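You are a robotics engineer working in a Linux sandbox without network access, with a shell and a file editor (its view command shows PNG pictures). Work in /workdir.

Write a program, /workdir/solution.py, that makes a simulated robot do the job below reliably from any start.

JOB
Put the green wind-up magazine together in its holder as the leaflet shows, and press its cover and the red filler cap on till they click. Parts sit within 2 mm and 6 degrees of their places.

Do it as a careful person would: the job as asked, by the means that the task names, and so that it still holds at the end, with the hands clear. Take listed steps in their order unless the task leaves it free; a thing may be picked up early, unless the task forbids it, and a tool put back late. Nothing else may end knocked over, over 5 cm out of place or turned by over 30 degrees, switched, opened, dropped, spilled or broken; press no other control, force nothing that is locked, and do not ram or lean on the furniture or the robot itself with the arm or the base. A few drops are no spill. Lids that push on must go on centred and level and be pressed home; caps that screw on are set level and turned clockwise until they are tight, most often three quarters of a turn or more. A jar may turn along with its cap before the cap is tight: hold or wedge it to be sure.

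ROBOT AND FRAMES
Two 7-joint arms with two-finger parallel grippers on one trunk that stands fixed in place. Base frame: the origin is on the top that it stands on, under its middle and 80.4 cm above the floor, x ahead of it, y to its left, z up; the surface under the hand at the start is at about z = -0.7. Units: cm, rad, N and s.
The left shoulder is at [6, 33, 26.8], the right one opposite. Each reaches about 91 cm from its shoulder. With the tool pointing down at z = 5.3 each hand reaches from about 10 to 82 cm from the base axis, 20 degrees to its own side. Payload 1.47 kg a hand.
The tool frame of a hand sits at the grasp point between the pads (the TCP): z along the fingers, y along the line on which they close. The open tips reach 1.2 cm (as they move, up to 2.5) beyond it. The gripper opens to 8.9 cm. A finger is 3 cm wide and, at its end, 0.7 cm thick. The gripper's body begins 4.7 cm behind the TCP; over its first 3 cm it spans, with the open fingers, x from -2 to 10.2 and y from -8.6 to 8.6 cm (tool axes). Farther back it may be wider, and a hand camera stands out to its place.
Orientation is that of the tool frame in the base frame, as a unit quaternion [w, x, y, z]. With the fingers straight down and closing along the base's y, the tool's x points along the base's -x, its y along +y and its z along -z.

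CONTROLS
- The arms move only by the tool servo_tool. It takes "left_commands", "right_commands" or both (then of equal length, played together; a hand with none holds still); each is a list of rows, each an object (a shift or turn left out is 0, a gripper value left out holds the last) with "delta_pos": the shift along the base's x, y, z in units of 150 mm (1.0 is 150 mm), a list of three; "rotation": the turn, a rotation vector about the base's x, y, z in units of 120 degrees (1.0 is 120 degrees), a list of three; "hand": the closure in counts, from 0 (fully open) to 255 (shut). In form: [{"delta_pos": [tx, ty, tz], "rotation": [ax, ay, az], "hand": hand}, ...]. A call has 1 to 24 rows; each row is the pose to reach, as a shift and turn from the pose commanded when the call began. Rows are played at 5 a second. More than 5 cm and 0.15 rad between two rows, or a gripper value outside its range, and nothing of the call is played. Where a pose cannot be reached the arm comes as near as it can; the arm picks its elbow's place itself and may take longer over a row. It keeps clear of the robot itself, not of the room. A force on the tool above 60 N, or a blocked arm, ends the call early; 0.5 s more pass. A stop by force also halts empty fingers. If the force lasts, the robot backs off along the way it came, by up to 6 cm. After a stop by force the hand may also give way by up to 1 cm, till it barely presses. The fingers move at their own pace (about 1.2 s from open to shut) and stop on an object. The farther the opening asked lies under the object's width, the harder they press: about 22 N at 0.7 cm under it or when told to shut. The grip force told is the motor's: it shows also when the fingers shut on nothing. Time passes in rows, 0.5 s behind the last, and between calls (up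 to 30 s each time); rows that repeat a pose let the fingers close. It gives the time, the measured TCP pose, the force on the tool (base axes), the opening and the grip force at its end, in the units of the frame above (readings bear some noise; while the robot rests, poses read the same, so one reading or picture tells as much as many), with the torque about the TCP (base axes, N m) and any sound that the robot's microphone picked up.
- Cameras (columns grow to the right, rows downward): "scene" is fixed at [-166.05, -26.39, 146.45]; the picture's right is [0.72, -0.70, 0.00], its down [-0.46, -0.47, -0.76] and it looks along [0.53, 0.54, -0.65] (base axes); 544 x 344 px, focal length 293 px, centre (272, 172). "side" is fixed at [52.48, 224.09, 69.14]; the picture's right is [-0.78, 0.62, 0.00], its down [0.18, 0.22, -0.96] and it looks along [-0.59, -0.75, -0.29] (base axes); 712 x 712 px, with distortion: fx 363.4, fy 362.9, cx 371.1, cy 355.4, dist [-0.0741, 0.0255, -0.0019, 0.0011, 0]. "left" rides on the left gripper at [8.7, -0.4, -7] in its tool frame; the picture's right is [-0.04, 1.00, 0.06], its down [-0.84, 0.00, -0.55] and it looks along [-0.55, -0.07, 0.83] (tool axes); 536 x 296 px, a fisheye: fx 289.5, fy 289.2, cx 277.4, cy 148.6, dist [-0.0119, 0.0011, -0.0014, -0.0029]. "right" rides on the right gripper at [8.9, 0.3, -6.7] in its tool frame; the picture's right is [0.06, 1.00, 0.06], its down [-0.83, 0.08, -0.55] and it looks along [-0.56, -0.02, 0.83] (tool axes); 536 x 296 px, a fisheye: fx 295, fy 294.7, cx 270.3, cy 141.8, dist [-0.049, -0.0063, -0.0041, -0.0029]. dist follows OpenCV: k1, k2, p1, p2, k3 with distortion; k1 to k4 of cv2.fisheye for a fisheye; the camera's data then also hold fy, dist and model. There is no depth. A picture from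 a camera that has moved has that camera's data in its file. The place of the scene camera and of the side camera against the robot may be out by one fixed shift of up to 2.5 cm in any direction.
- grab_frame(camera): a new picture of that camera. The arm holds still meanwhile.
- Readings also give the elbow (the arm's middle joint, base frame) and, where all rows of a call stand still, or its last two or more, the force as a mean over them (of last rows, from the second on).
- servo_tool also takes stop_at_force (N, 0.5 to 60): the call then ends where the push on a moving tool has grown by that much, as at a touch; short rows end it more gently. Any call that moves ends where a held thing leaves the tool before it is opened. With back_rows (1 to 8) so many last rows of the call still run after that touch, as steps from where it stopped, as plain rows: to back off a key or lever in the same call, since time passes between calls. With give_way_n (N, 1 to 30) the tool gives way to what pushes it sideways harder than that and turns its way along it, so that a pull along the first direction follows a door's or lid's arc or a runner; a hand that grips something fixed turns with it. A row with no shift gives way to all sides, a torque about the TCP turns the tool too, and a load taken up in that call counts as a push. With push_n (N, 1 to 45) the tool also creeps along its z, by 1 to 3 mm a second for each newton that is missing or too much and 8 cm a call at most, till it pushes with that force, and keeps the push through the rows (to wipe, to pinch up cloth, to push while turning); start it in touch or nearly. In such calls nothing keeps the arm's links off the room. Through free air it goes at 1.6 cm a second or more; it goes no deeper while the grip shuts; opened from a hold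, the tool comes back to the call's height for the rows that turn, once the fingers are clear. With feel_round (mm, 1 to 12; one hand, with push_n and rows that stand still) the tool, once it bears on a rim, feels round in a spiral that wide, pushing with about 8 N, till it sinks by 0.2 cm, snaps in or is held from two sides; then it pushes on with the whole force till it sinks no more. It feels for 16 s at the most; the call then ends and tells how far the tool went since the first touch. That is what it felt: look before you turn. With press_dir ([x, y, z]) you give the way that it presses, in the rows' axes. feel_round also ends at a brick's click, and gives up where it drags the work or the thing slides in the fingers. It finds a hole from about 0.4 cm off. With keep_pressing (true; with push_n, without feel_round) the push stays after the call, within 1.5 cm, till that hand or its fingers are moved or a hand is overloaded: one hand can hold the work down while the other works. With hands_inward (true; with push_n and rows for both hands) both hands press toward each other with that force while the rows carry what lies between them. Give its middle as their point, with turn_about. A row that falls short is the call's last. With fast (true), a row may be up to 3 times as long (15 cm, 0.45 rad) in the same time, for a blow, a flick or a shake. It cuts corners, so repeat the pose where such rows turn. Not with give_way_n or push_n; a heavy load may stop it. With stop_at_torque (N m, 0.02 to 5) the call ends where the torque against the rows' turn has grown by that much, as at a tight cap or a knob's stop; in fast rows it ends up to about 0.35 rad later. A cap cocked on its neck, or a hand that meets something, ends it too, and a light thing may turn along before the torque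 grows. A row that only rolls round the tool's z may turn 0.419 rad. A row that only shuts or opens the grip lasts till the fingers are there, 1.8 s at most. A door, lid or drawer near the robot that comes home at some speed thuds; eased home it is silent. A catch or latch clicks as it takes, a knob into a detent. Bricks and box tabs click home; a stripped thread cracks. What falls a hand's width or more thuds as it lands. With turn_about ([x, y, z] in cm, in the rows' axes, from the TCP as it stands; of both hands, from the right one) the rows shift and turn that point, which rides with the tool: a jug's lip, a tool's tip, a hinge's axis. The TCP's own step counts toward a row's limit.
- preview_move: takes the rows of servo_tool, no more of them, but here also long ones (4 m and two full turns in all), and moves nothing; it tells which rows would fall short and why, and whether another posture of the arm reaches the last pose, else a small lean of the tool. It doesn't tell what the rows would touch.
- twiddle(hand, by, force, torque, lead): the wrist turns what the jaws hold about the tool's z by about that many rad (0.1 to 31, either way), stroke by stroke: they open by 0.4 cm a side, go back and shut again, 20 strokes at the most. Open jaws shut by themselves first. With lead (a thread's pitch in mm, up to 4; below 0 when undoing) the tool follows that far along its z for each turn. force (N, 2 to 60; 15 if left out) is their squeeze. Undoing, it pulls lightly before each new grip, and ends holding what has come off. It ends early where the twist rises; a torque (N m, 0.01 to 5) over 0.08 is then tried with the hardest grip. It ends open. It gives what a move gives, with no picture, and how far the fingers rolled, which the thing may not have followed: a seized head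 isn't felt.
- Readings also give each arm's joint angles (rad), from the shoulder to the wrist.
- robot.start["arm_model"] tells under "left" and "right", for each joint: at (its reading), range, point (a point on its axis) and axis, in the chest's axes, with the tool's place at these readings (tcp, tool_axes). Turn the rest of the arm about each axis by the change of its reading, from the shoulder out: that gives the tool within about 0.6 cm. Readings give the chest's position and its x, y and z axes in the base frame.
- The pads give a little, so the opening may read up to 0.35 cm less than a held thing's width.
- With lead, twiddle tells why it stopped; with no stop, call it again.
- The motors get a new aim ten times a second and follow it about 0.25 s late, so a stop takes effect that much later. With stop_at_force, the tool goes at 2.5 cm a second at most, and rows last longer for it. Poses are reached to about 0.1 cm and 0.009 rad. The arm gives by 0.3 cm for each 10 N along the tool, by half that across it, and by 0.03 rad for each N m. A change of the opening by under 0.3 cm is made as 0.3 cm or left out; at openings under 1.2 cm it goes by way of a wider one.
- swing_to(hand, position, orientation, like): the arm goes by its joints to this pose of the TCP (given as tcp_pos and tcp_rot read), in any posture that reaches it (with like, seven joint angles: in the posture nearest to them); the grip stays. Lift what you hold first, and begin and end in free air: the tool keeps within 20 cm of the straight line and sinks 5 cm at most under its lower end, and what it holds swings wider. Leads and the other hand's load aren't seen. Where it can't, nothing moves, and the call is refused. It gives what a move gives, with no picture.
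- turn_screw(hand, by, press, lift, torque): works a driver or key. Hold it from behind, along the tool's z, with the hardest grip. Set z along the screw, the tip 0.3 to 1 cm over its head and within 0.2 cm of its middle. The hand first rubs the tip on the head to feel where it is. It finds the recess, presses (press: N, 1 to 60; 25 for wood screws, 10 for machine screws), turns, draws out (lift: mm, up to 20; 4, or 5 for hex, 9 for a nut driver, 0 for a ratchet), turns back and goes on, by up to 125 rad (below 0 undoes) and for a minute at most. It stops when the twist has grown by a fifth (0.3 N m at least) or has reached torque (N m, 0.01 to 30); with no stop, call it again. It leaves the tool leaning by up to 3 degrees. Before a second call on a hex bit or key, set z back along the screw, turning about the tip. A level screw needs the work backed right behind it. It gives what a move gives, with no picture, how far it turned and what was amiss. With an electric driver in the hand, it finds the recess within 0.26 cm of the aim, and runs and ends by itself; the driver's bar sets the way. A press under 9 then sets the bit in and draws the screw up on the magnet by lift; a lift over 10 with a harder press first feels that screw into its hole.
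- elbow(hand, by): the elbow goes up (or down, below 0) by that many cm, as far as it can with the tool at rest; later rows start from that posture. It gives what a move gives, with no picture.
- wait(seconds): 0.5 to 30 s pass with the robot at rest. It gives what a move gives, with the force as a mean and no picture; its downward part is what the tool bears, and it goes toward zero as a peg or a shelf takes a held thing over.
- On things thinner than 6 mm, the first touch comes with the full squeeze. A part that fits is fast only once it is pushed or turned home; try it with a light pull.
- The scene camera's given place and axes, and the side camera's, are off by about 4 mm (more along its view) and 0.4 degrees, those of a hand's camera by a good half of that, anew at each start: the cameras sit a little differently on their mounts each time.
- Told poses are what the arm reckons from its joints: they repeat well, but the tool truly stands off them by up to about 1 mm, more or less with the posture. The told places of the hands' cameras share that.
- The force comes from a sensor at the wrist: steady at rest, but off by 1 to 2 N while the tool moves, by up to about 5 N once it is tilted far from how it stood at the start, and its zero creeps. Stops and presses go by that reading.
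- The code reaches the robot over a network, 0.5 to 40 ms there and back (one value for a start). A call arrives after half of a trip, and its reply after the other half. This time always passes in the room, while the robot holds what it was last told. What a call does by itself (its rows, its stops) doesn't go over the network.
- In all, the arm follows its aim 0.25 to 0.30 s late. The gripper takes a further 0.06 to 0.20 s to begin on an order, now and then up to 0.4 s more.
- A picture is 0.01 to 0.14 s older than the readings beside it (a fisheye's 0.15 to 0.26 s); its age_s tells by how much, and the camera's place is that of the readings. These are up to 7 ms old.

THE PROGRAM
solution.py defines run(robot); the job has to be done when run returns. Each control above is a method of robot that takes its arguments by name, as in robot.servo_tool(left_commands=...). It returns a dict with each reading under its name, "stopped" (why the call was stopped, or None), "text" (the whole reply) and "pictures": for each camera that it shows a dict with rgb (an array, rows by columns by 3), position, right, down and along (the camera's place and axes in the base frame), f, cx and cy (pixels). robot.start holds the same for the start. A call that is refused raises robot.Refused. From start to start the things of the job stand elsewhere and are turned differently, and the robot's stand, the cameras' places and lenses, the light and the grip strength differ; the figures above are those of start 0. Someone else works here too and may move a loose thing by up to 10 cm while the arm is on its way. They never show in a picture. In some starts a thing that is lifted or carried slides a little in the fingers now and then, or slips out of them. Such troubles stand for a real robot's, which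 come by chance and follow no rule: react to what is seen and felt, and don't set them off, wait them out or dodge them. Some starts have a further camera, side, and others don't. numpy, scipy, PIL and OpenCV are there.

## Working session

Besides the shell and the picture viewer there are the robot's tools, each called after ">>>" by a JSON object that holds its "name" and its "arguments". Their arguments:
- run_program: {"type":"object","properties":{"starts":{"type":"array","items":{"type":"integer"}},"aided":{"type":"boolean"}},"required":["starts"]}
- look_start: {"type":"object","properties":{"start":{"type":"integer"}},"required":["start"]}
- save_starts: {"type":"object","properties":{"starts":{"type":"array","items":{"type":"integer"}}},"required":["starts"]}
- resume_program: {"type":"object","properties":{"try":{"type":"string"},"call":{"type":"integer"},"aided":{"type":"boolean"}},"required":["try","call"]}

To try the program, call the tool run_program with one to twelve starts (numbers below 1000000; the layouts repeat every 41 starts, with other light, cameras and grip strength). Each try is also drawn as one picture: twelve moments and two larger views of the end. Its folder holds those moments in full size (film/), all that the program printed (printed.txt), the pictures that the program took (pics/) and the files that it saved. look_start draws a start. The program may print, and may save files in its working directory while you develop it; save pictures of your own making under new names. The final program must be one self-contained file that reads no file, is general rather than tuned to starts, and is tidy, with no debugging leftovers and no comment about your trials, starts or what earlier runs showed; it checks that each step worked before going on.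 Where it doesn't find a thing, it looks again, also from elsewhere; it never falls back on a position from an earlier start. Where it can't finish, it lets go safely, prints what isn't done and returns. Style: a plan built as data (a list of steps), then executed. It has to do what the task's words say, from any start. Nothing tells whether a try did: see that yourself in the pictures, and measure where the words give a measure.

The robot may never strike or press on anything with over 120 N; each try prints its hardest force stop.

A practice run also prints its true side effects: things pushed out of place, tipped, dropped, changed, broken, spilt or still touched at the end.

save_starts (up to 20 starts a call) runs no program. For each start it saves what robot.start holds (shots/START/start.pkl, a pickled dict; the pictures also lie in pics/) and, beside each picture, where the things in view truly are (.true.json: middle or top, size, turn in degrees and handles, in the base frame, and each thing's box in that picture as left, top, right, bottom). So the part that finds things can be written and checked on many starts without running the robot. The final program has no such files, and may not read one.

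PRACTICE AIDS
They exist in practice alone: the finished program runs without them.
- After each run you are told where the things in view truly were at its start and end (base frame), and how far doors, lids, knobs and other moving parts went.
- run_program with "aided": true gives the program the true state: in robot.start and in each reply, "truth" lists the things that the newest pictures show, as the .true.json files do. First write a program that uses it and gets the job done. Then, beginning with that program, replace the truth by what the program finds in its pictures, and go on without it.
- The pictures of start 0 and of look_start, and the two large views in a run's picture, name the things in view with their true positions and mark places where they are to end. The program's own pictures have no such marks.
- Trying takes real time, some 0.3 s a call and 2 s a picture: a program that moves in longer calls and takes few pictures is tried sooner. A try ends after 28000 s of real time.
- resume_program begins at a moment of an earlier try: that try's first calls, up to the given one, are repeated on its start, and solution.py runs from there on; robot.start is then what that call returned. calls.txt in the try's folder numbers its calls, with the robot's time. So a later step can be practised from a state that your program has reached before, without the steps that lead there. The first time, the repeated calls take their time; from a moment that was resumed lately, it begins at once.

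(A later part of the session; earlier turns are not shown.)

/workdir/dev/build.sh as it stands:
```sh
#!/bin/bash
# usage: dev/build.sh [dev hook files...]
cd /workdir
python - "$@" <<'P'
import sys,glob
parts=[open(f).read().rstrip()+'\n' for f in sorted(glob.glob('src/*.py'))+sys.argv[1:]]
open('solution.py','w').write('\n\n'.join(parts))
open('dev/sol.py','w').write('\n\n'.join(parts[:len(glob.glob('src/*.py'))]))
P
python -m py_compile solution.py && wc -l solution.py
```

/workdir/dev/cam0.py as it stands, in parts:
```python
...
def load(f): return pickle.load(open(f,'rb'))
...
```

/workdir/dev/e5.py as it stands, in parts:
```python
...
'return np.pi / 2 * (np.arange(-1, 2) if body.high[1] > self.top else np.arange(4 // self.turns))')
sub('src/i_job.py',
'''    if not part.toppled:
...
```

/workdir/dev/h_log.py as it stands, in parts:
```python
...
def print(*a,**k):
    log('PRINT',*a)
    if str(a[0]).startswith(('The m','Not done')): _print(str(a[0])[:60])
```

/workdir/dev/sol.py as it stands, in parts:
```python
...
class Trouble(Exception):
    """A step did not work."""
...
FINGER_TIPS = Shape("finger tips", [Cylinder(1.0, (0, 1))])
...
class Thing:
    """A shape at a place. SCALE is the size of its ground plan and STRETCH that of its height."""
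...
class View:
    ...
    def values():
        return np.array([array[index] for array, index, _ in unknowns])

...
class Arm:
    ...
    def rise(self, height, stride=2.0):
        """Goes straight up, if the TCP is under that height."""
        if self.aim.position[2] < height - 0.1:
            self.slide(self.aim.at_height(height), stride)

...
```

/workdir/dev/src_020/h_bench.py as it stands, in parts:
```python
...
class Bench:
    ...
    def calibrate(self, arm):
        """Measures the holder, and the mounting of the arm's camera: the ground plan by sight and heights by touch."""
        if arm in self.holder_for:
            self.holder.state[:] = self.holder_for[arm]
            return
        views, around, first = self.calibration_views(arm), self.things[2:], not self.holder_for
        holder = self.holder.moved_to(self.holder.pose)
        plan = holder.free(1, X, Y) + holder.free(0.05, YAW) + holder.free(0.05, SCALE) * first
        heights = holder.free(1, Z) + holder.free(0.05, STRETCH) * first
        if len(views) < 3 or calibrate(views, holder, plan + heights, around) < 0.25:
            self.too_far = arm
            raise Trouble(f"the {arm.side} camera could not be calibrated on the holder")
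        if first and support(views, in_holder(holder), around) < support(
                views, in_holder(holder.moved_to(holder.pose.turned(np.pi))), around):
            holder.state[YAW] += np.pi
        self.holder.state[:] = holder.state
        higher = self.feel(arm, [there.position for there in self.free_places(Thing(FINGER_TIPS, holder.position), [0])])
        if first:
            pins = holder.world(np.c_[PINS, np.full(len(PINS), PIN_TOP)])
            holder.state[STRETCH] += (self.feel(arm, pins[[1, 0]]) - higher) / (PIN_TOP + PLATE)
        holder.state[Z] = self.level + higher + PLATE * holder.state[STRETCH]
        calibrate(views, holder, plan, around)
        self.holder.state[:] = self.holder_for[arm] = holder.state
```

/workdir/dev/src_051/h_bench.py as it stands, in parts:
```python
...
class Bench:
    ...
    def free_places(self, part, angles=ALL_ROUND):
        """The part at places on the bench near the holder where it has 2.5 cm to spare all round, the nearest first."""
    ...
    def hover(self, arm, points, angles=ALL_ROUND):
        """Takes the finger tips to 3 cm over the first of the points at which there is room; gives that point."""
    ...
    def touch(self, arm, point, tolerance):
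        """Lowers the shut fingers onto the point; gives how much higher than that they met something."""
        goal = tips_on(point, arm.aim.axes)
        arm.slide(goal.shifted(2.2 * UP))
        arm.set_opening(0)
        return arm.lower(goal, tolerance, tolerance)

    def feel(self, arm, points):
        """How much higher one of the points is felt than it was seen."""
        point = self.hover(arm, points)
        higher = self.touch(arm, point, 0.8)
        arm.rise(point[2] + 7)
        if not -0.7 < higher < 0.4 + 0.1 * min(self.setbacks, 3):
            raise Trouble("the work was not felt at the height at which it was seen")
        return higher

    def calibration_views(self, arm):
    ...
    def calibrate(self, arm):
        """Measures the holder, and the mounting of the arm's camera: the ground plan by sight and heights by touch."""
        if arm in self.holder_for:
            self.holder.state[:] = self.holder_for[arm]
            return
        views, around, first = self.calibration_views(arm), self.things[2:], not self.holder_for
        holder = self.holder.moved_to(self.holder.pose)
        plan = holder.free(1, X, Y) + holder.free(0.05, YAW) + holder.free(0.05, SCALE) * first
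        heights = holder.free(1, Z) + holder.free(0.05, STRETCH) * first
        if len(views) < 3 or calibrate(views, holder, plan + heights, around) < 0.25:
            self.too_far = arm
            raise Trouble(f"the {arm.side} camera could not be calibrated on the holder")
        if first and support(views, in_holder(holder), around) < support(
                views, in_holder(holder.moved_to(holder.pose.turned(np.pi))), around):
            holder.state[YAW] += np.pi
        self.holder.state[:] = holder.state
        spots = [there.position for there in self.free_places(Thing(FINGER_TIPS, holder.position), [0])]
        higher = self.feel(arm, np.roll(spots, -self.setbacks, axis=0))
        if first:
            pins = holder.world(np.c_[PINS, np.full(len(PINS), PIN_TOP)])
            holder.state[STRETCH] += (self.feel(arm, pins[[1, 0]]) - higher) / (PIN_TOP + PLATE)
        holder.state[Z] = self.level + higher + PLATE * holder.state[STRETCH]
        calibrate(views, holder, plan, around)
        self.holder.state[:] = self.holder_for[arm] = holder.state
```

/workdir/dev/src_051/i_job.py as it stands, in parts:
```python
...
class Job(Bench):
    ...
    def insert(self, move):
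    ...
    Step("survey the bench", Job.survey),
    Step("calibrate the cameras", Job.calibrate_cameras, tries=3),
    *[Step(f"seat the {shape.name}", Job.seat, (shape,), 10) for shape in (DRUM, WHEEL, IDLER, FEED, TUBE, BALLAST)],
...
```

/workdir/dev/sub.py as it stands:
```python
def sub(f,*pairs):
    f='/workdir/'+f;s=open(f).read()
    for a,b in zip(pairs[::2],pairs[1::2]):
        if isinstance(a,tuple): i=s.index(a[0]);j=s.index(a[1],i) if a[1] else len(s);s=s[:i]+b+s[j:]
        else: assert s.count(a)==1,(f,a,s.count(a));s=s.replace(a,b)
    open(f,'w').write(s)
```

View /workdir/dev/c.png

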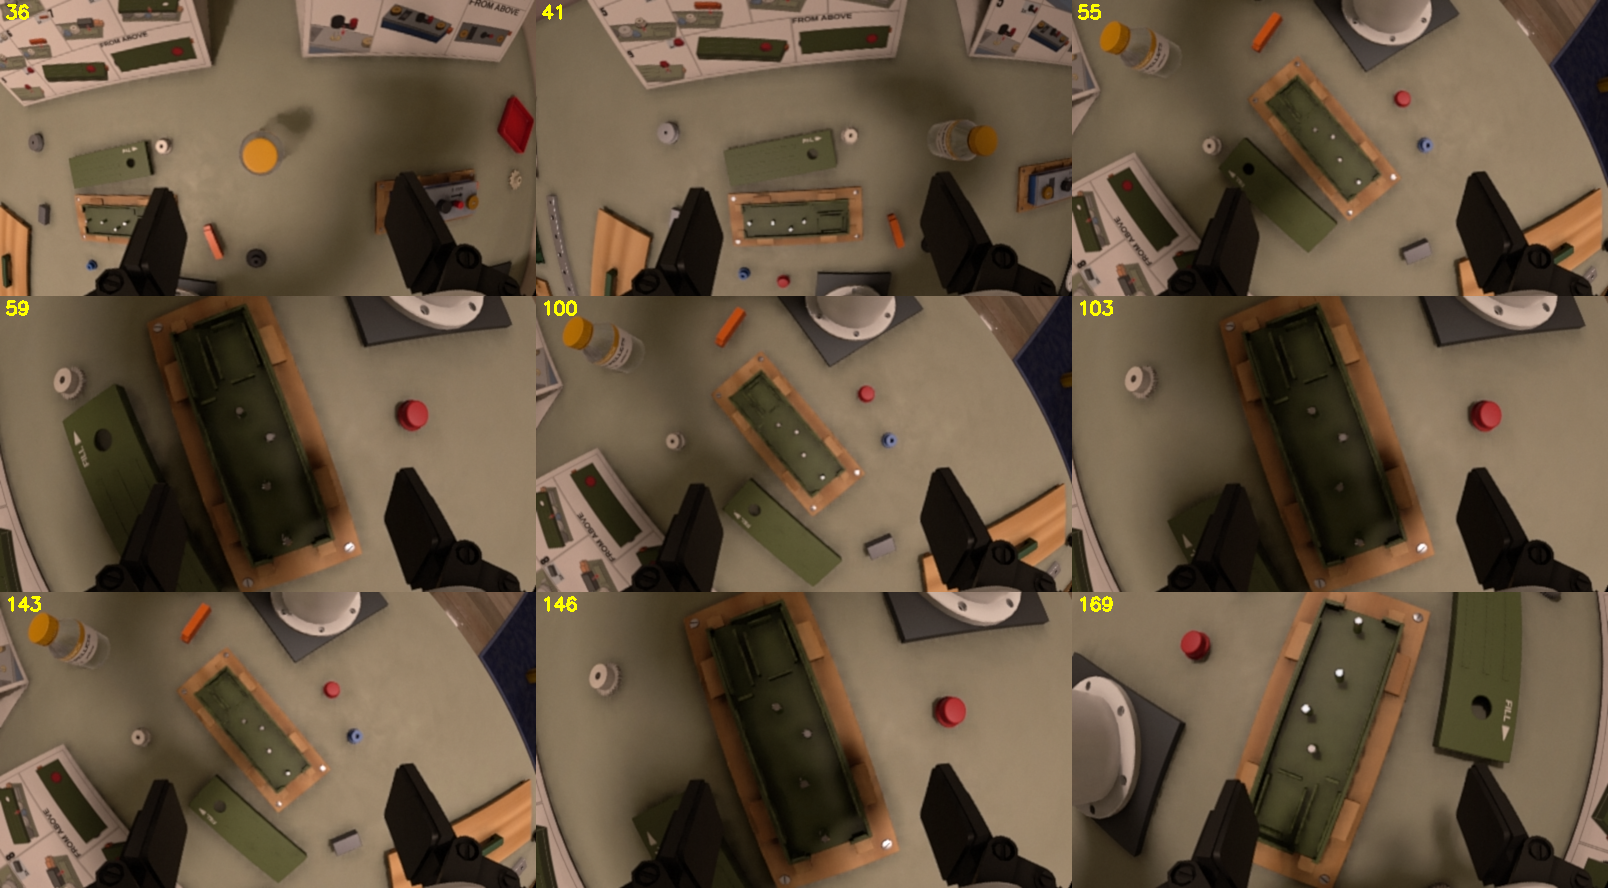

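```bash
cd /workdir && cp solution.py dev/solution_051.py && cat > solution.py <<'P'
def run(robot):
    print(robot.start["left_tcp_pos"], robot.start["left_opening"], robot.start.get("stopped"))
P
for d in runs/051_*; do echo "== $d"; cut -c1-150 $d/printed.txt; tail -1 $d/calls.txt; done
```

```text
== runs/051_start1048
Trying to seat the idler gear: there is no way to carry the idler gear.
The magazine is assembled.
498 805.9 s swing_to
== runs/051_start1049
The magazine is assembled.
473 787.0 s swing_to
== runs/051_start1050
The magazine is assembled.
422 682.9 s swing_to
== runs/051_start1051
Trying to seat the idler gear: the idler gear is not where it was seen.
Trying to seat the ballast weight: the ballast weight is not in the fingers.
The magazine is assembled.
462 756.1 s swing_to
== runs/051_start1052
Trying to lay the cover on: there is no way to carry the green magazine cover.
The magazine is assembled.
551 945.8 s swing_to
== runs/051_start1053
The magazine is assembled.
505 832.6 s swing_to
== runs/051_start1054
Trying to seat the idler gear: the idler gear is not where it was seen.
The magazine is assembled.
529 882.2 s swing_to
== runs/051_start1055
Trying to lay the cover on: there is no way to the green magazine cover.
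The magazine is assembled.
532 864.1 s swing_to
== runs/051_start1056
Trying to calibrate the cameras: the work was not felt at the height at which it was seen.
Trying to calibrate the cameras: the work was not felt at the height at which it was seen.
Trying to calibrate the cameras: the right camera could not be calibrated on the holder.
Not done: calibrate the cameras; seat the spring drum; seat the winding wheel; seat the idler gear; seat the feed gear; seat the orange feed tube; sea
179 252.8 s swing_to
== runs/051_start1057
Trying to seat the feed gear: the feed gear is not where it was seen.
The magazine is assembled.
499 832.6 s swing_to
== runs/051_start1058
The magazine is assembled.
455 731.1 s swing_to
== runs/051_start1059
Trying to seat the spring drum: the spring drum is not where it was seen.
Trying to seat the winding wheel: there is no way to the winding wheel.
Trying to seat the orange feed tube: there is no way to the orange feed tube.
The magazine is assembled.
573 945.2 s swing_to
```

>>> {"name": "resume_program", "arguments": {"try": "051_start1056", "call": 77, "aided": true}}

```text
start 1056: the program ran to its end; ended at 110 s after 0 calls; force stops 0; side effects: none; picture: runs/052_start1056/film.png
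truly, at the start (base frame, cm): winding wheel middle [19.4, 19.7, -0.1], turned 95.0 degrees; spring drum middle [36.5, 66.0, -0.1], turned 165.0 degrees; idler gear middle [12.8, 51.9, -0.1], turned -122.0 degrees; feed gear middle [37.4, 35.8, -0.1], turned -94.0 degrees; orange feed tube middle [22.2, 26.9, -0.1], turned 24.0 degrees; ballast weight middle [21.5, 64.0, -0.1], turned -12.0 degrees; green magazine cover middle [33.3, 46.7, -0.2], turned -76.0 degrees; red filler cap middle [12.0, 45.1, -0.2], turned 34.0 degrees; yellow pellet bottle middle [37.6, 19.6, 6.2], turned 177.0 degrees; loader leaflet middle [65.2, -6.4, 12.7], turned -83.0 degrees; brass thumb nut middle [28.8, -4.0, 4.2], turned -83.0 degrees; black crank middle [30.1, -11.7, 4.8], turned -83.0 degrees; grey loader cover middle [30.0, -10.5, 3.0], turned -83.0 degrees; blue loader body middle [30.0, -11.1, 2.5], turned -83.0 degrees; brass thumb nut middle [30.3, -17.1, 4.2], turned -83.0 degrees; wooden roof middle [3.8, 80.3, 1.3], turned -17.0 degrees
truly, at the end (base frame, cm): winding wheel middle [19.4, 19.7, -0.1], turned 95.0 degrees; spring drum middle [36.5, 66.0, -0.1], turned 165.0 degrees; idler gear middle [12.8, 51.9, -0.1], turned -122.0 degrees; feed gear middle [37.4, 35.8, -0.1], turned -94.0 degrees; orange feed tube middle [22.2, 26.9, -0.1], turned 24.0 degrees; ballast weight middle [21.5, 64.0, -0.1], turned -12.0 degrees; green magazine cover middle [31.8, 54.9, -0.2], turned -76.0 degrees; red filler cap middle [12.0, 45.1, -0.2], turned 34.0 degrees; green magazine shell middle [23.7, 43.6, 0.9], turned -83.0 degrees; magazine leaflet middle [57.2, 51.4, 12.7], turned -81.0 degrees; wooden roof middle [3.8, 80.3, 1.3], turned -17.0 degrees; yellow pellet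 bottle middle [37.6, 19.6, 6.2], turned 177.0 degrees
[32.02, 58.59, 6.2] 0.0 None
```

>>> {"name": "resume_program", "arguments": {"try": "051_start1056", "call": 114, "aided": true}}

```text
start 1056: the program ran to its end; ended at 160 s after 0 calls; force stops 0; side effects: none; picture: runs/053_start1056/film.png
truly, at the start (base frame, cm): winding wheel middle [19.4, 19.7, -0.1], turned 95.0 degrees; spring drum middle [36.5, 66.0, -0.1], turned 165.0 degrees; idler gear middle [12.8, 51.9, -0.1], turned -122.0 degrees; feed gear middle [37.4, 35.8, -0.1], turned -94.0 degrees; orange feed tube middle [22.2, 26.9, -0.1], turned 24.0 degrees; ballast weight middle [21.5, 64.0, -0.1], turned -12.0 degrees; green magazine cover middle [33.3, 46.7, -0.2], turned -76.0 degrees; red filler cap middle [12.0, 45.1, -0.2], turned 34.0 degrees; yellow pellet bottle middle [37.6, 19.6, 6.2], turned 177.0 degrees; loader leaflet middle [65.2, -6.4, 12.7], turned -83.0 degrees; brass thumb nut middle [28.8, -4.0, 4.2], turned -83.0 degrees; black crank middle [30.1, -11.7, 4.8], turned -83.0 degrees; grey loader cover middle [30.0, -10.5, 3.0], turned -83.0 degrees; blue loader body middle [30.0, -11.1, 2.5], turned -83.0 degrees; brass thumb nut middle [30.3, -17.1, 4.2], turned -83.0 degrees; wooden roof middle [3.8, 80.3, 1.3], turned -17.0 degrees
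truly, at the end (base frame, cm): winding wheel middle [19.4, 19.7, -0.1], turned 95.0 degrees; spring drum middle [36.5, 66.0, -0.1], turned 165.0 degrees; idler gear middle [12.8, 51.9, -0.1], turned -122.0 degrees; feed gear middle [37.4, 35.8, -0.1], turned -94.0 degrees; orange feed tube middle [22.2, 26.9, -0.1], turned 24.0 degrees; ballast weight middle [21.5, 64.0, -0.1], turned -12.0 degrees; green magazine cover middle [31.9, 54.9, -0.2], turned -76.0 degrees; red filler cap middle [12.0, 45.1, -0.2], turned 34.0 degrees; green magazine shell middle [23.7, 43.6, 0.9], turned -83.0 degrees; magazine leaflet middle [57.2, 51.4, 12.7], turned -81.0 degrees; wooden roof middle [3.8, 80.3, 1.3], turned -17.0 degrees; yellow pellet bottle middle [37.6, 19.6, 6.2], turned 177.0 degrees
[32.07, 58.51, 6.13] 0.0 None
```

```bash
cd /workdir && cp dev/solution_051.py solution.py && md5sum solution.py
```

```text
b2bda3cfdaff7df26dea7339e22e7286  solution.py
```

```bash
cd /workdir && python - <<'P'
import sys; sys.path.insert(0,'dev')
from sub import sub
sub('src/h_bench.py','''        """How much higher one of the points is felt than it was seen."""
        point = self.hover(arm, points)
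        higher = self.touch(arm, point, 0.8)
        arm.rise(point[2] + 7)
        if not -0.7 < higher < 0.4 + 0.1 * min(self.setbacks, 3):
            raise Trouble("the work was not felt at the height at which it was seen")
        return higher
''','''        """How much higher one of the points is felt than it was seen. Where something lies on it, a distant one is tried."""
        for _ in range(3):
            point = self.hover(arm, points)
            higher = self.touch(arm, point, 0.8)
            arm.rise(point[2] + 7)
            if -0.7 < higher < 0.4 + 0.1 * min(self.setbacks, 3):
                return higher
            points = sorted(points, key=lambda other: -min(15, np.linalg.norm(other - point)))
        raise Trouble("the work was not felt at the height at which it was seen")
''')
sub('src/h_bench.py','''        spots = [there.position for there in self.free_places(Thing(FINGER_TIPS, holder.position), [0])]
        higher = self.feel(arm, np.roll(spots, -self.setbacks, axis=0))
''','''        higher = self.feel(arm, [there.position for there in self.free_places(Thing(FINGER_TIPS, holder.position), [0])])
''')
sub('src/i_job.py','Job.calibrate_cameras, tries=3)','Job.calibrate_cameras, tries=6)')
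P
diff -r src dev/src_051; dev/build.sh && rm -rf dev/src_054 && cp -r src dev/src_054
```

```text
diff -r src/h_bench.py dev/src_051/h_bench.py
344,352c344,350
<         """How much higher one of the points is felt than it was seen. Where something lies on it, a distant one is tried."""
<         for _ in range(3):
<             point = self.hover(arm, points)
<             higher = self.touch(arm, point, 0.8)
<             arm.rise(point[2] + 7)
<             if -0.7 < higher < 0.4 + 0.1 * min(self.setbacks, 3):
<                 return higher
<             points = sorted(points, key=lambda other: -min(15, np.linalg.norm(other - point)))
<         raise Trouble("the work was not felt at the height at which it was seen")
---
>         """How much higher one of the points is felt than it was seen."""
>         point = self.hover(arm, points)
>         higher = self.touch(arm, point, 0.8)
>         arm.rise(point[2] + 7)
>         if not -0.7 < higher < 0.4 + 0.1 * min(self.setbacks, 3):
>             raise Trouble("the work was not felt at the height at which it was seen")
>         return higher
389c387,388
<         higher = self.feel(arm, [there.position for there in self.free_places(Thing(FINGER_TIPS, holder.position), [0])])
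---
>         spots = [there.position for there in self.free_places(Thing(FINGER_TIPS, holder.position), [0])]
>         higher = self.feel(arm, np.roll(spots, -self.setbacks, axis=0))
diff -r src/i_job.py dev/src_051/i_job.py
548c548
<     Step("calibrate the cameras", Job.calibrate_cameras, tries=6),
---
>     Step("calibrate the cameras", Job.calibrate_cameras, tries=3),
2079 solution.py
```

>>> {"name": "run_program", "arguments": {"starts": [1056,1060,1061,1062,1063,1064,1065,1066,1067,1068,1069,1070]}}

```text
start 1056: the program ran to its end; ended at 797 s after 501 calls; force stops 0; side effects: none; picture: runs/054_start1056/film.png
truly, at the start (base frame, cm): winding wheel middle [19.4, 19.7, -0.1], turned 95.0 degrees; spring drum middle [36.5, 66.0, -0.1], turned 165.0 degrees; idler gear middle [12.8, 51.9, -0.1], turned -122.0 degrees; feed gear middle [37.4, 35.8, -0.1], turned -94.0 degrees; orange feed tube middle [22.2, 26.9, -0.1], turned 24.0 degrees; ballast weight middle [21.5, 64.0, -0.1], turned -12.0 degrees; green magazine cover middle [33.3, 46.7, -0.2], turned -76.0 degrees; red filler cap middle [12.0, 45.1, -0.2], turned 34.0 degrees; yellow pellet bottle middle [37.6, 19.6, 6.2], turned 177.0 degrees; loader leaflet middle [65.2, -6.4, 12.7], turned -83.0 degrees; brass thumb nut middle [28.8, -4.0, 4.2], turned -83.0 degrees; black crank middle [30.1, -11.7, 4.8], turned -83.0 degrees; grey loader cover middle [30.0, -10.5, 3.0], turned -83.0 degrees; blue loader body middle [30.0, -11.1, 2.5], turned -83.0 degrees; brass thumb nut middle [30.3, -17.1, 4.2], turned -83.0 degrees; wooden roof middle [3.8, 80.3, 1.3], turned -17.0 degrees
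truly, at the end (base frame, cm): spring drum middle [23.3, 47.1, 1.1], turned 155.0 degrees; orange feed tube middle [26.1, 37.9, 1.1], turned -83.0 degrees; ballast weight middle [23.4, 38.1, 1.1], turned 97.0 degrees; green magazine cover middle [23.7, 43.6, 1.7], turned -84.0 degrees; red filler cap middle [24.1, 38.4, 3.0], turned 70.0 degrees
Trying to calibrate the cameras: the right camera could not be calibrated on the holder.
Trying to seat the winding wheel: the winding wheel is not where it was seen.
The magazine is assembled.

start 1060: the program ran to its end; ended at 968 s after 585 calls; force stops 0; side effects: none; picture: runs/054_start1060/film.png
truly, at the start (base frame, cm): winding wheel middle [19.9, 41.3, 0.0], turned 87.0 degrees; spring drum middle [11.1, 47.5, 0.0], turned 84.0 degrees; idler gear middle [25.7, 26.4, 0.0], turned -74.0 degrees; feed gear middle [35.1, 66.4, 0.0], turned 110.0 degrees; orange feed tube middle [20.7, 50.2, 0.0], turned -168.0 degrees; ballast weight middle [34.4, 50.4, 0.0], turned 56.0 degrees; green magazine cover middle [47.8, 33.7, -0.1], turned 75.0 degrees; red filler cap middle [21.3, 26.9, -0.1], turned 81.0 degrees; pen pot middle [44.3, 9.9, 4.2], turned -104.0 degrees; wooden roof middle [17.8, 77.7, 1.2], turned 11.0 degrees; brass thumb nut middle [30.6, -9.0, 4.9], turned -91.0 degrees; black clamp nut middle [-2.6, 90.3, 0.1], turned -105.0 degrees; black crank middle [30.8, -17.3, 5.6], turned -91.0 degrees; grey loader cover middle [30.9, -16.1, 3.5], turned -91.0 degrees; black clamp nut middle [4.1, 96.5, 0.1], turned -122.0 degrees; loader leaflet middle [69.3, -16.8, 12.4], turned -91.0 degrees
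truly, at the end (base frame, cm): winding wheel middle [32.0, 43.9, 1.4], turned -15.0 degrees; spring drum middle [32.0, 40.0, 1.4], turned 62.0 degrees; feed gear middle [31.9, 34.7, 1.4], turned -33.0 degrees; orange feed tube middle [33.6, 29.7, 1.4], turned -91.0 degrees; ballast weight middle [30.9, 30.3, 1.4], turned 89.0 degrees; green magazine cover middle [31.9, 36.2, 2.1], turned -91.0 degrees; red filler cap middle [31.6, 30.6, 3.4], turned 171.0 degrees
The magazine is assembled.

start 1061: the program ran to its end; ended at 714 s after 444 calls; force stops 0; side effects: none; picture: runs/054_start1061/film.png
truly, at the start (base frame, cm): winding wheel middle [35.0, -18.2, -0.1], turned -162.0 degrees; spring drum middle [54.0, 18.4, -0.1], turned 6.0 degrees; idler gear middle [46.1, 27.3, -0.1], turned -146.0 degrees; feed gear middle [21.3, 5.8, -0.1], turned -141.0 degrees; orange feed tube middle [13.6, 8.0, -0.1], turned -71.0 degrees; ballast weight middle [22.2, -0.4, -0.1], turned -67.0 degrees; green magazine cover middle [43.0, 9.8, -0.2], turned -95.0 degrees; red filler cap middle [48.1, -5.7, -0.2], turned 170.0 degrees; pen pot middle [31.0, 30.6, 4.3], turned 1.0 degrees; magazine leaflet middle [68.0, -2.6, 13.5], turned -96.0 degrees; green magazine shell middle [31.4, 3.6, 0.9], turned -95.0 degrees; wooden roof middle [21.1, 48.7, 1.1], turned -5.0 degrees; brass thumb nut middle [27.1, -43.8, 4.2], turned -95.0 degrees
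truly, at the end (base frame, cm): winding wheel middle [32.0, 10.8, 1.2], turned -139.0 degrees; spring drum middle [31.7, 7.1, 1.2], turned 70.0 degrees; idler gear middle [30.3, 4.4, 1.2], turned 170.0 degrees; feed gear middle [31.3, 2.2, 1.2], turned -130.0 degrees; orange feed tube middle [32.7, -2.5, 1.2], turned -95.0 degrees; ballast weight middle [30.1, -1.9, 1.2], turned -95.0 degrees; green magazine cover middle [31.4, 3.6, 1.8], turned -95.0 degrees; red filler cap middle [30.8, -1.7, 3.0], turned 60.0 degrees
The magazine is assembled.

start 1062: the program ran to its end; ended at 760 s after 450 calls; force stops 0; side effects: none; picture: runs/054_start1062/film.png
truly, at the start (base frame, cm): winding wheel middle [21.2, -6.1, 0.3], turned -107.0 degrees; spring drum middle [7.1, 16.7, 0.3], turned 43.0 degrees; idler gear middle [31.7, 26.3, 0.3], turned -176.0 degrees; feed gear middle [5.9, 24.9, 0.3], turned -94.0 degrees; orange feed tube middle [10.9, 10.7, 0.3], turned 26.0 degrees; ballast weight middle [20.8, 32.3, 0.3], turned -150.0 degrees; green magazine cover middle [32.3, -9.6, 0.2], turned -95.0 degrees; red filler cap middle [34.3, 5.6, 0.2], turned -176.0 degrees; yellow pellet bottle middle [58.8, 50.4, 6.5], turned -138.0 degrees; pen pot middle [41.9, 50.6, 4.5], turned 160.0 degrees; magazine leaflet middle [56.6, 11.4, 14.3], turned -85.0 degrees; green magazine shell middle [21.5, 8.1, 1.3], turned -85.0 degrees
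truly, at the end (base frame, cm): winding wheel middle [20.8, 15.5, 1.5], turned -84.0 degrees; spring drum middle [21.1, 11.8, 1.5], turned 30.0 degrees; idler gear middle [20.2, 8.9, 1.5], turned 180.0 degrees; feed gear middle [21.6, 6.8, 1.5], turned -12.0 degrees; orange feed tube middle [23.8, 2.3, 1.5], turned -85.0 degrees; ballast weight middle [21.1, 2.5, 1.5], turned 95.0 degrees; green magazine cover middle [21.5, 8.2, 2.1], turned -85.0 degrees; red filler cap middle [21.8, 2.9, 3.4], turned -156.0 degrees
The magazine is assembled.

start 1063: the program ran to its end; ended at 1138 s after 665 calls; force stops 0; side effects: none; picture: runs/054_start1063/film.png
truly, at the start (base frame, cm): winding wheel middle [45.3, 3.5, 0.6], turned 144.0 degrees; spring drum middle [44.0, 17.4, 0.6], turned 35.0 degrees; idler gear middle [13.4, 0.4, 0.6], turned 121.0 degrees; feed gear middle [25.1, 15.5, 0.6], turned -124.0 degrees; orange feed tube middle [40.3, -10.5, 0.6], turned -76.0 degrees; ballast weight middle [34.4, -25.5, 0.6], turned 133.0 degrees; green magazine cover middle [36.5, 4.4, 0.5], turned -90.0 degrees; red filler cap middle [21.6, -9.9, 0.5], turned -84.0 degrees; yellow pellet bottle middle [33.9, 28.7, 6.8], turned -10.0 degrees; green magazine shell middle [27.2, 1.9, 1.7], turned -87.0 degrees; magazine leaflet middle [63.2, 3.9, 12.7], turned -87.0 degrees; pen pot middle [48.0, 37.1, 4.8], turned -32.0 degrees
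truly, at the end (base frame, cm): winding wheel middle [26.8, 9.6, 1.9], turned -74.0 degrees; spring drum middle [27.0, 5.7, 1.9], turned -102.0 degrees; idler gear middle [25.9, 2.7, 1.9], turned -44.0 degrees; feed gear middle [27.3, 0.5, 1.9], turned -103.0 degrees; orange feed tube middle [29.5, -4.4, 1.9], turned -88.0 degrees; ballast weight middle [26.6, -4.0, 1.9], turned 93.0 degrees; green magazine cover middle [27.2, 1.9, 2.6], turned -87.0 degrees; red filler cap middle [27.3, -3.7, 3.9], turned -21.0 degrees
Trying to seat the idler gear: the idler gear is not where it was seen.
Trying to seat the idler gear: the idler gear is not in the fingers.
Trying to seat the ballast weight: the ballast weight is not in the fingers.
The magazine is assembled.

start 1064: the program ran to its end; ended at 715 s after 452 calls; force stops 0; side effects: none; picture: runs/054_start1064/film.png
truly, at the start (base frame, cm): winding wheel middle [30.8, -0.4, 0.2], turned -142.0 degrees; spring drum middle [31.6, 22.8, 0.2], turned 47.0 degrees; idler gear middle [23.6, 23.3, 0.2], turned 15.0 degrees; feed gear middle [36.3, 14.0, 0.2], turned -108.0 degrees; orange feed tube middle [30.0, -10.5, 0.2], turned -99.0 degrees; ballast weight middle [38.1, 31.9, 0.2], turned 50.0 degrees; green magazine cover middle [40.4, -0.6, 0.0], turned 82.0 degrees; red filler cap middle [16.0, 4.3, 0.0], turned 96.0 degrees; magazine leaflet middle [59.8, 8.7, 13.8], turned -90.0 degrees; loader leaflet middle [60.0, -47.2, 13.8], turned -90.0 degrees; green magazine shell middle [23.4, 8.6, 1.2], turned -90.0 degrees; brass thumb nut middle [23.1, -40.4, 4.6], turned -90.0 degrees
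truly, at the end (base frame, cm): winding wheel middle [23.4, 16.1, 1.4], turned 144.0 degrees; spring drum middle [23.4, 12.3, 1.4], turned 46.0 degrees; feed gear middle [23.5, 7.1, 1.4], turned -92.0 degrees; orange feed tube middle [25.3, 2.3, 1.4], turned -90.0 degrees; ballast weight middle [22.5, 2.8, 1.4], turned -90.0 degrees; green magazine cover middle [23.4, 8.6, 2.0], turned -90.0 degrees; red filler cap middle [23.2, 3.1, 3.3], turned 21.0 degrees
The magazine is assembled.

start 1065: the program ran to its end; ended at 831 s after 505 calls; force stops 0; side effects: none; picture: runs/054_start1065/film.png
truly, at the start (base frame, cm): winding wheel middle [46.4, 12.7, 0.6], turned -153.0 degrees; spring drum middle [32.1, 20.0, 0.6], turned -13.0 degrees; idler gear middle [26.8, -18.2, 0.6], turned 95.0 degrees; feed gear middle [36.6, 3.1, 0.6], turned -81.0 degrees; orange feed tube middle [15.3, -12.1, 0.6], turned 59.0 degrees; ballast weight middle [16.6, 4.6, 0.6], turned -100.0 degrees; green magazine cover middle [22.6, 31.3, 0.4], turned 173.0 degrees; red filler cap middle [13.7, 16.6, 0.4], turned -115.0 degrees; yellow pellet bottle middle [44.2, -7.7, 6.9], turned 124.0 degrees; magazine leaflet middle [65.1, -0.4, 14.3], turned -88.0 degrees; pen pot middle [52.7, 38.1, 4.8], turned 59.0 degrees; green magazine shell middle [28.5, -0.6, 1.5], turned -87.0 degrees
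truly, at the end (base frame, cm): winding wheel middle [28.1, 7.0, 1.7], turned -130.0 degrees; spring drum middle [28.3, 3.1, 1.7], turned -28.0 degrees; idler gear middle [27.3, 0.2, 1.7], turned 59.0 degrees; feed gear middle [28.6, -1.9, 1.7], turned -35.0 degrees; orange feed tube middle [30.7, -6.6, 1.7], turned -87.0 degrees; ballast weight middle [28.0, -6.3, 1.7], turned -86.0 degrees; green magazine cover middle [28.5, -0.5, 2.3], turned -87.0 degrees; red filler cap middle [28.6, -6.0, 3.5], turned 158.0 degrees
Trying to lay the cover on: the green magazine cover is not in the fingers.
The magazine is assembled.

start 1066: the program ran to its end; ended at 761 s after 469 calls; force stops 0; side effects: none; picture: runs/054_start1066/film.png
truly, at the start (base frame, cm): winding wheel middle [22.8, 42.6, 0.3], turned 41.0 degrees; spring drum middle [42.0, -11.4, 0.3], turned 115.0 degrees; idler gear middle [15.8, 14.8, 0.3], turned -50.0 degrees; feed gear middle [18.0, 22.6, 0.3], turned -149.0 degrees; orange feed tube middle [33.7, -20.6, 0.3], turned -168.0 degrees; ballast weight middle [28.0, 26.7, 0.3], turned -146.0 degrees; green magazine cover middle [43.5, 10.9, 0.1], turned -63.0 degrees; red filler cap middle [29.6, -5.3, 0.1], turned -64.0 degrees; green magazine shell middle [28.9, 9.5, 1.3], turned -94.0 degrees; magazine leaflet middle [65.5, 4.7, 13.7], turned -92.0 degrees; wooden roof middle [20.1, 55.5, 1.3], turned -14.0 degrees; target rail middle [22.4, 72.3, 0.0], turned -23.0 degrees
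truly, at the end (base frame, cm): winding wheel middle [29.4, 16.8, 1.5], turned -54.0 degrees; spring drum middle [29.2, 13.1, 1.5], turned 144.0 degrees; idler gear middle [27.9, 10.4, 1.5], turned -53.0 degrees; feed gear middle [28.9, 8.2, 1.5], turned 101.0 degrees; orange feed tube middle [30.3, 3.4, 1.5], turned -94.0 degrees; green magazine cover middle [29.0, 9.6, 2.1], turned -93.0 degrees; red filler cap middle [28.4, 4.3, 3.3], turned -53.0 degrees
The magazine is assembled.

start 1067: the program ran to its end; ended at 962 s after 580 calls; force stops 0; side effects: none; picture: runs/054_start1067/film.png
truly, at the start (base frame, cm): winding wheel middle [40.5, 28.9, 0.5], turned -22.0 degrees; spring drum middle [19.0, 33.0, 0.5], turned -9.0 degrees; idler gear middle [27.9, -3.9, 0.5], turned 95.0 degrees; feed gear middle [21.4, 27.3, 0.5], turned 16.0 degrees; orange feed tube middle [14.5, 13.5, 0.5], turned 98.0 degrees; ballast weight middle [8.5, 12.4, 0.5], turned -83.0 degrees; green magazine cover middle [41.6, 10.3, 0.4], turned -63.0 degrees; red filler cap middle [15.3, -17.4, 0.4], turned 80.0 degrees; magazine leaflet middle [60.8, 20.3, 12.7], turned -88.0 degrees; green magazine shell middle [26.5, 11.8, 1.5], turned -88.0 degrees; pen pot middle [31.7, -26.1, 4.8], turned -22.0 degrees; wooden roof middle [12.1, 54.1, 1.8], turned -1.0 degrees; target rail middle [19.7, 69.4, 0.4], turned 10.0 degrees
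truly, at the end (base frame, cm): winding wheel middle [26.3, 18.8, 1.7], turned -20.0 degrees; spring drum middle [26.4, 15.2, 1.7], turned 156.0 degrees; feed gear middle [26.5, 10.4, 1.7], turned -74.0 degrees; orange feed tube middle [28.4, 6.0, 1.7], turned -88.0 degrees; green magazine cover middle [26.5, 11.8, 2.3], turned -88.0 degrees; red filler cap middle [26.5, 6.7, 3.5], turned 172.0 degrees
Trying to seat the spring drum: there is no way to carry the spring drum.
Setting it down: there is no way to carry the spring drum.
Setting it down: the spring drum is not in the fingers.
Trying to seat the winding wheel: the winding wheel is not in the fingers.
Trying to set the filler cap in: the hand could not get down to the red filler cap.
The magazine is assembled.

start 1068: the program ran to its end; ended at 956 s after 551 calls; force stops 0; side effects: none; picture: runs/054_start1068/film.png
truly, at the start (base frame, cm): winding wheel middle [42.9, 14.5, 0.7], turned -38.0 degrees; spring drum middle [18.8, 36.5, 0.7], turned -145.0 degrees; idler gear middle [47.5, 11.2, 0.7], turned -176.0 degrees; feed gear middle [36.6, 37.3, 0.7], turned -159.0 degrees; orange feed tube middle [21.0, -3.6, 0.7], turned 145.0 degrees; ballast weight middle [15.5, 12.7, 0.7], turned -11.0 degrees; green magazine cover middle [35.7, -5.5, 0.6], turned 179.0 degrees; red filler cap middle [16.9, 19.5, 0.6], turned -131.0 degrees; green magazine shell middle [31.1, 18.3, 1.7], turned -95.0 degrees; brass thumb nut middle [26.9, -27.0, 4.9], turned -95.0 degrees; magazine leaflet middle [62.5, 9.9, 13.3], turned -94.0 degrees; black crank middle [26.7, -34.6, 5.5], turned -95.0 degrees; grey loader cover middle [26.8, -33.5, 3.7], turned -95.0 degrees; blue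 loader body middle [26.7, -34.1, 3.3], turned -95.0 degrees; loader leaflet middle [61.0, -36.4, 13.3], turned -95.0 degrees; brass thumb nut middle [25.8, -39.9, 4.9], turned -95.0 degrees
truly, at the end (base frame, cm): winding wheel middle [31.7, 25.2, 1.9], turned -25.0 degrees; spring drum middle [31.4, 21.7, 1.9], turned 101.0 degrees; idler gear middle [30.1, 19.2, 1.9], turned -94.0 degrees; feed gear middle [31.1, 17.0, 1.9], turned 166.0 degrees; orange feed tube middle [32.4, 12.4, 1.9], turned -94.0 degrees; ballast weight middle [29.9, 13.0, 1.9], turned -95.0 degrees; green magazine cover middle [31.2, 18.3, 2.5], turned -94.0 degrees; red filler cap middle [30.6, 13.3, 3.7], turned 59.0 degrees
Trying to seat the spring drum: there is no way to carry the spring drum.
Trying to seat the orange feed tube: the orange feed tube is not in the fingers.
The magazine is assembled.

start 1069: the program ran to its end; ended at 804 s after 503 calls; force stops 0; side effects: none; picture: runs/054_start1069/film.png
truly, at the start (base frame, cm): winding wheel middle [20.5, 6.0, 0.9], turned -92.0 degrees; spring drum middle [46.7, 2.1, 0.9], turned 48.0 degrees; idler gear middle [38.2, 22.9, 0.9], turned -133.0 degrees; feed gear middle [45.1, 32.1, 0.9], turned 102.0 degrees; orange feed tube middle [11.8, -6.4, 0.9], turned 101.0 degrees; ballast weight middle [45.9, -4.9, 0.9], turned 13.0 degrees; green magazine cover middle [38.3, 11.1, 0.7], turned 95.0 degrees; red filler cap middle [29.9, 28.0, 0.7], turned -109.0 degrees; pen pot middle [35.2, -20.5, 5.0], turned -74.0 degrees; magazine leaflet middle [62.0, 17.3, 13.9], turned -83.0 degrees; green magazine shell middle [27.7, 12.1, 1.9], turned -84.0 degrees; yellow pellet bottle middle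 [52.9, 53.1, 7.0], turned 120.0 degrees; brass thumb nut middle [32.1, -34.5, 5.3], turned -84.0 degrees; black crank middle [33.4, -42.5, 5.9], turned -84.0 degrees; grey loader cover middle [33.2, -41.3, 4.0], turned -84.0 degrees
truly, at the end (base frame, cm): winding wheel middle [27.0, 19.5, 2.1], turned -86.0 degrees; spring drum middle [27.4, 15.7, 2.1], turned -52.0 degrees; idler gear middle [26.5, 12.8, 2.1], turned -144.0 degrees; feed gear middle [27.9, 10.7, 2.1], turned 92.0 degrees; orange feed tube middle [30.1, 6.2, 2.1], turned -84.0 degrees; ballast weight middle [27.5, 6.4, 2.1], turned 96.0 degrees; green magazine cover middle [27.7, 12.1, 2.7], turned -84.0 degrees; red filler cap middle [28.1, 6.8, 4.0], turned -117.0 degrees
Trying to seat the feed gear: the fingers could not close on the feed gear.
The magazine is assembled.

start 1070: the program ran to its end; ended at 725 s after 454 calls; force stops 0; side effects: none; picture: runs/054_start1070/film.png
truly, at the start (base frame, cm): winding wheel middle [47.1, -10.5, 0.1], turned 171.0 degrees; spring drum middle [43.3, 4.2, 0.1], turned -96.0 degrees; idler gear middle [17.3, -11.4, 0.1], turned 158.0 degrees; feed gear middle [50.0, -4.5, 0.1], turned -116.0 degrees; orange feed tube middle [27.5, 17.0, 0.1], turned 46.0 degrees; ballast weight middle [10.8, 0.1, 0.1], turned -154.0 degrees; green magazine cover middle [37.7, -0.4, -0.1], turned -24.0 degrees; red filler cap middle [39.5, 8.2, -0.1], turned -154.0 degrees; magazine leaflet middle [54.8, 16.1, 12.7], turned -47.0 degrees; yellow pellet bottle middle [22.9, -28.0, 6.3], turned 46.0 degrees; green magazine shell middle [27.7, -7.0, 1.0], turned -48.0 degrees; brass thumb nut middle [58.0, -40.8, 4.2], turned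 -48.0 degrees; black crank middle [63.5, -46.2, 4.8], turned -48.0 degrees; grey loader cover middle [62.7, -45.3, 3.0], turned -48.0 degrees
truly, at the end (base frame, cm): spring drum middle [25.3, -4.5, 1.2], turned -67.0 degrees; idler gear middle [26.3, -7.2, 1.2], turned 124.0 degrees; feed gear middle [28.6, -8.0, 1.2], turned -60.0 degrees; orange feed tube middle [33.0, -10.2, 1.2], turned -47.0 degrees; green magazine cover middle [27.6, -7.0, 1.8], turned -47.0 degrees; red filler cap middle [31.0, -11.0, 3.0], turned -127.0 degrees
The magazine is assembled.
```

```bash
cd /workdir && cat src/d_fit.py | sed -n 1,60p; grep -n "PINS\b.*=\|FILLER_HOLE.*=" src/c_shapes.py; cat runs/054_start1060/pics/$(ls runs/054_start1060/pics | grep json | tail -1)
```

```text
# ---------------------------------------------------------------- measuring

def sample(image, pixels, interpolation=cv2.INTER_LINEAR):
    count = pixels.size // 2
    grid = np.resize(pixels.astype(np.float32), (count // 256 + 1, 256, 2))
    found = cv2.remap(image, grid, None, interpolation, borderMode=cv2.BORDER_REPLICATE)
    return found.reshape(-1, *image.shape[2:])[:count].reshape(pixels.shape[:-1] + image.shape[2:])


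def edge_field(image, valid=...):
    """The direction across the edge at each pixel, as a doubled angle; about 1 long where the edge is clear."""
    slopes = cv2.Scharr(image, -1, 1, 0) + 1j * cv2.Scharr(image, -1, 0, 1)
    energy = (np.abs(slopes) ** 2).sum(2)
    field = (slopes ** 2).sum(2) / (energy + 8 * np.median(energy[valid]) + 0.1)
    return np.dstack([field.real, field.imag]).astype(np.float32)


def across_field(along):
    """What `edge_field` reads on edges that run in these directions."""
    x, y = unit(along).T
    return np.c_[y * y - x * x, -2 * x * y]


class View:
    """A picture of a hand camera, with the pose of the hand that took it."""

    def __init__(self, picture, tool, opening, mount_error):
        self.picture, self.tool, self.opening, self.mount_error = picture, tool, opening, mount_error
        self.camera = Pose(np.array(picture["position"], float),
                           np.array([picture["right"], picture["down"], picture["along"]], float).T)
        colours = np.asarray(picture["rgb"], np.float32)
        self.image = cv2.GaussianBlur(colours / colours.mean(), (0, 0), 0.6)
        self.field = edge_field(self.image)
        self.open = np.pad(np.ones(np.subtract(colours.shape[:2], 10), np.uint8), 5)  # the pixels that count

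    @property
    def eye(self):
        return self.camera.world(self.mount_error[:3])

    def crisp_field(self, around):
        """The edge field for a coarse search, without the edges of known things and the broad slopes of shadows."""
        known = np.zeros_like(self.field)
        for thing in around:
            edges = self.visible_edges(thing, around)
            strokes = self.project(thing.world(edges[:, :1] + edges[:, 1:2] * [[-0.5], [0.5]] * thing.shape.spacing))
            for (start, end), across in zip(strokes.round().astype(int), self.trace(thing, edges)[1]):
                cv2.line(known, start, end, across, 3)
        field = (self.field - known * (self.field * known).sum(2, keepdims=True).clip(0)) * self.open[..., None]
        return cv2.GaussianBlur(field, (0, 0), 1.2) - 0.8 * cv2.GaussianBlur(field, (0, 0), 4)

    def project(self, points):
        lens = self.picture
        ray = (points - self.eye) @ (self.camera.axes @ turn(self.mount_error[3:]))
        off_axis = np.hypot(ray[..., 0], ray[..., 1]) + 1e-9
        angle = np.minimum(np.arctan2(off_axis, ray[..., 2]), 1.3)
        spread = angle * np.polyval([*lens["dist"][3::-1], 1], angle ** 2) / off_axis
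        return ray[..., :2] * spread[..., None] * (lens["f"], lens["fy"]) + (lens["cx"], lens["cy"])

    def blot_out(self, spheres):
        for *centre, radius in spheres:
35:PINS = [(-7.119, 0), (-3.483, 0), (-0.761, -1.144), (1.341, 0)]
36:FILLER_HOLE = (5.19, -0.19)
54:    *[Cylinder(0.2, (PIN_TOP, PIN_TOP), pin) for pin in PINS]], (-1.6, 1.6, 0), 0.3, turns=1)
{"position": [31.22, 21.38, 19.62], "right": [-0.9963, 0.062, 0.0594], "down": [0.0837, 0.8536, 0.5142], "along": [-0.0189, 0.5172, -0.8556], "f": 280.1, "cx": 276.3, "cy": 149.1, "fy": 279.9, "dist": [0.0019, -0.0074, -0.0034, -0.0029], "model": "fisheye", "age_s": 0.208}
```

```bash
cd /workdir && cat > dev/opened.py <<'P'
"""opened.py RUN start:x,y,z,yaw ... : last pictures of the open, filled shell, warped to a top view"""
import sys,glob,json,cv2,numpy as np
def proj(j,P):
    A=np.array([j['right'],j['down'],j['along']]).T;r=(P-j['position'])@A
    o=np.hypot(r[...,0],r[...,1])+1e-9;a=np.minimum(np.arctan2(o,r[...,2]),1.3)
    s=a*np.polyval([*j['dist'][3::-1],1],a**2)/o
    return r[...,:2]*s[...,None]*(j['f'],j['fy'])+(j['cx'],j['cy'])
ims=[]
for a in sys.argv[2:]:
    s,v=a.split(':');x,y,z,yaw=map(float,v.split(','));c,sn=np.cos(np.radians(yaw)),np.sin(np.radians(yaw))
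    u,w=np.meshgrid(np.arange(-11,11,1/24),np.arange(5,-5,-1/24))
    P=np.dstack([x+c*u-sn*w,y+sn*u+c*w,0*u+z-.4]);best=None
    for f in sorted(glob.glob(f'/workdir/runs/{sys.argv[1]}_start{s}/pics/*.json'))[4:]:
        j=json.load(open(f));im=cv2.imread(f[:-4]+'png');q=proj(j,P).astype(np.float32)
        t=cv2.remap(im,q,None,cv2.INTER_CUBIC);T=t.astype(float)+3
        ins=(abs(u)<8.5)&(abs(w)<3)
        vis=(T.max(2)>8)[ins].mean()
        org=((T[...,2]>1.7*T[...,1])&(T[...,1]>1.2*T[...,0]))[(abs(u-5.8)<2)&(abs(w-1.75)<.6)].mean()
        blu=(T[...,0]>1.15*T[...,2])[np.hypot(u+.76,w+1.14)<1].mean()
        if org>.35 and blu>.1 and vis>.8: best=(f,t)
    t=best[1] if best else t*0;t=np.clip(t*(95/max(1,t.mean())),0,255).astype(np.uint8)
    cv2.putText(t,s+' '+(best[0].split('/')[-1][:3] if best else 'none'),(5,18),0,.6,(0,255,255),2);ims.append(t)
while len(ims)%3: ims.append(ims[0]*0)
cv2.imwrite('/workdir/dev/c.png',np.vstack([np.hstack(ims[i:i+3]) for i in range(0,len(ims),3)]))
P
python dev/opened.py 054 1056:23.7,43.6,1.7,-84 1060:31.9,36.2,2.1,-91 1061:31.4,3.6,1.8,-95 1062:21.5,8.2,2.1,-85 1063:27.2,1.9,2.6,-87 1064:23.4,8.6,2.0,-90 1065:28.5,-0.5,2.3,-87 1066:29,9.6,2.1,-93 1067:26.5,11.8,2.3,-88 1068:31.2,18.3,2.5,-94 1069:27.7,12.1,2.7,-84 1070:27.6,-7,1.8,-47
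python - <<'P'
import numpy as np
N=dict(w=(-7.119,0),d=(-3.483,0),i=(-.761,-1.144),f=(1.341,0),t=(5.82,1.75),b=(5.48,-.85),c=(0,0),k=(5.19,-.19))
R={1056:dict(d=(23.3,47.1),t=(26.1,37.9),b=(23.4,38.1),c=(23.7,43.6),k=(24.1,38.4)),
1060:dict(w=(32,43.9),d=(32,40),f=(31.9,34.7),t=(33.6,29.7),b=(30.9,30.3),c=(31.9,36.2),k=(31.6,30.6)),
1061:dict(w=(32,10.8),d=(31.7,7.1),i=(30.3,4.4),f=(31.3,2.2),t=(32.7,-2.5),b=(30.1,-1.9),c=(31.4,3.6),k=(30.8,-1.7)),
1062:dict(w=(20.8,15.5),d=(21.1,11.8),i=(20.2,8.9),f=(21.6,6.8),t=(23.8,2.3),b=(21.1,2.5),c=(21.5,8.2),k=(21.8,2.9)),
1063:dict(w=(26.8,9.6),d=(27,5.7),i=(25.9,2.7),f=(27.3,.5),t=(29.5,-4.4),b=(26.6,-4),c=(27.2,1.9),k=(27.3,-3.7)),
1064:dict(w=(23.4,16.1),d=(23.4,12.3),f=(23.5,7.1),t=(25.3,2.3),b=(22.5,2.8),c=(23.4,8.6),k=(23.2,3.1)),
1065:dict(w=(28.1,7),d=(28.3,3.1),i=(27.3,.2),f=(28.6,-1.9),t=(30.7,-6.6),b=(28,-6.3),c=(28.5,-.5),k=(28.6,-6)),
1066:dict(w=(29.4,16.8),d=(29.2,13.1),i=(27.9,10.4),f=(28.9,8.2),t=(30.3,3.4),c=(29,9.6),k=(28.4,4.3)),
1067:dict(w=(26.3,18.8),d=(26.4,15.2),f=(26.5,10.4),t=(28.4,6),c=(26.5,11.8),k=(26.5,6.7)),
1068:dict(w=(31.7,25.2),d=(31.4,21.7),i=(30.1,19.2),f=(31.1,17),t=(32.4,12.4),b=(29.9,13),c=(31.2,18.3),k=(30.6,13.3)),
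1069:dict(w=(27,19.5),d=(27.4,15.7),i=(26.5,12.8),f=(27.9,10.7),t=(30.1,6.2),b=(27.5,6.4),c=(27.7,12.1),k=(28.1,6.8)),
1070:dict(d=(25.3,-4.5),i=(26.3,-7.2),f=(28.6,-8),t=(33,-10.2),c=(27.6,-7),k=(31,-11))}
for s,r in R.items():
    a=np.array([complex(*N[k]) for k in r]);b=np.array([complex(*v) for v in r.values()])
    A=np.c_[a,a*0+1];p=np.linalg.lstsq(A,b,rcond=None)[0]
    print(s,'scale %.3f yaw %.1f worst mm %.1f'%(abs(p[0]),np.degrees(np.angle(p[0])),10*abs(A@p-b).max()))
P
```

```text
1056 scale 1.008 yaw -83.9 worst mm 0.8
1060 scale 1.087 yaw -91.1 worst mm 1.4
1061 scale 1.019 yaw -94.6 worst mm 0.3
1062 scale 1.033 yaw -84.8 worst mm 0.8
1063 scale 1.086 yaw -86.9 worst mm 1.2
1064 scale 1.062 yaw -90.0 worst mm 0.9
1065 scale 1.055 yaw -86.8 worst mm 0.6
1066 scale 1.023 yaw -93.9 worst mm 1.0
1067 scale 0.989 yaw -88.3 worst mm 0.8
1068 scale 0.979 yaw -94.5 worst mm 0.9
1069 scale 1.038 yaw -84.3 worst mm 1.0
1070 scale 1.009 yaw -47.5 worst mm 0.8
```

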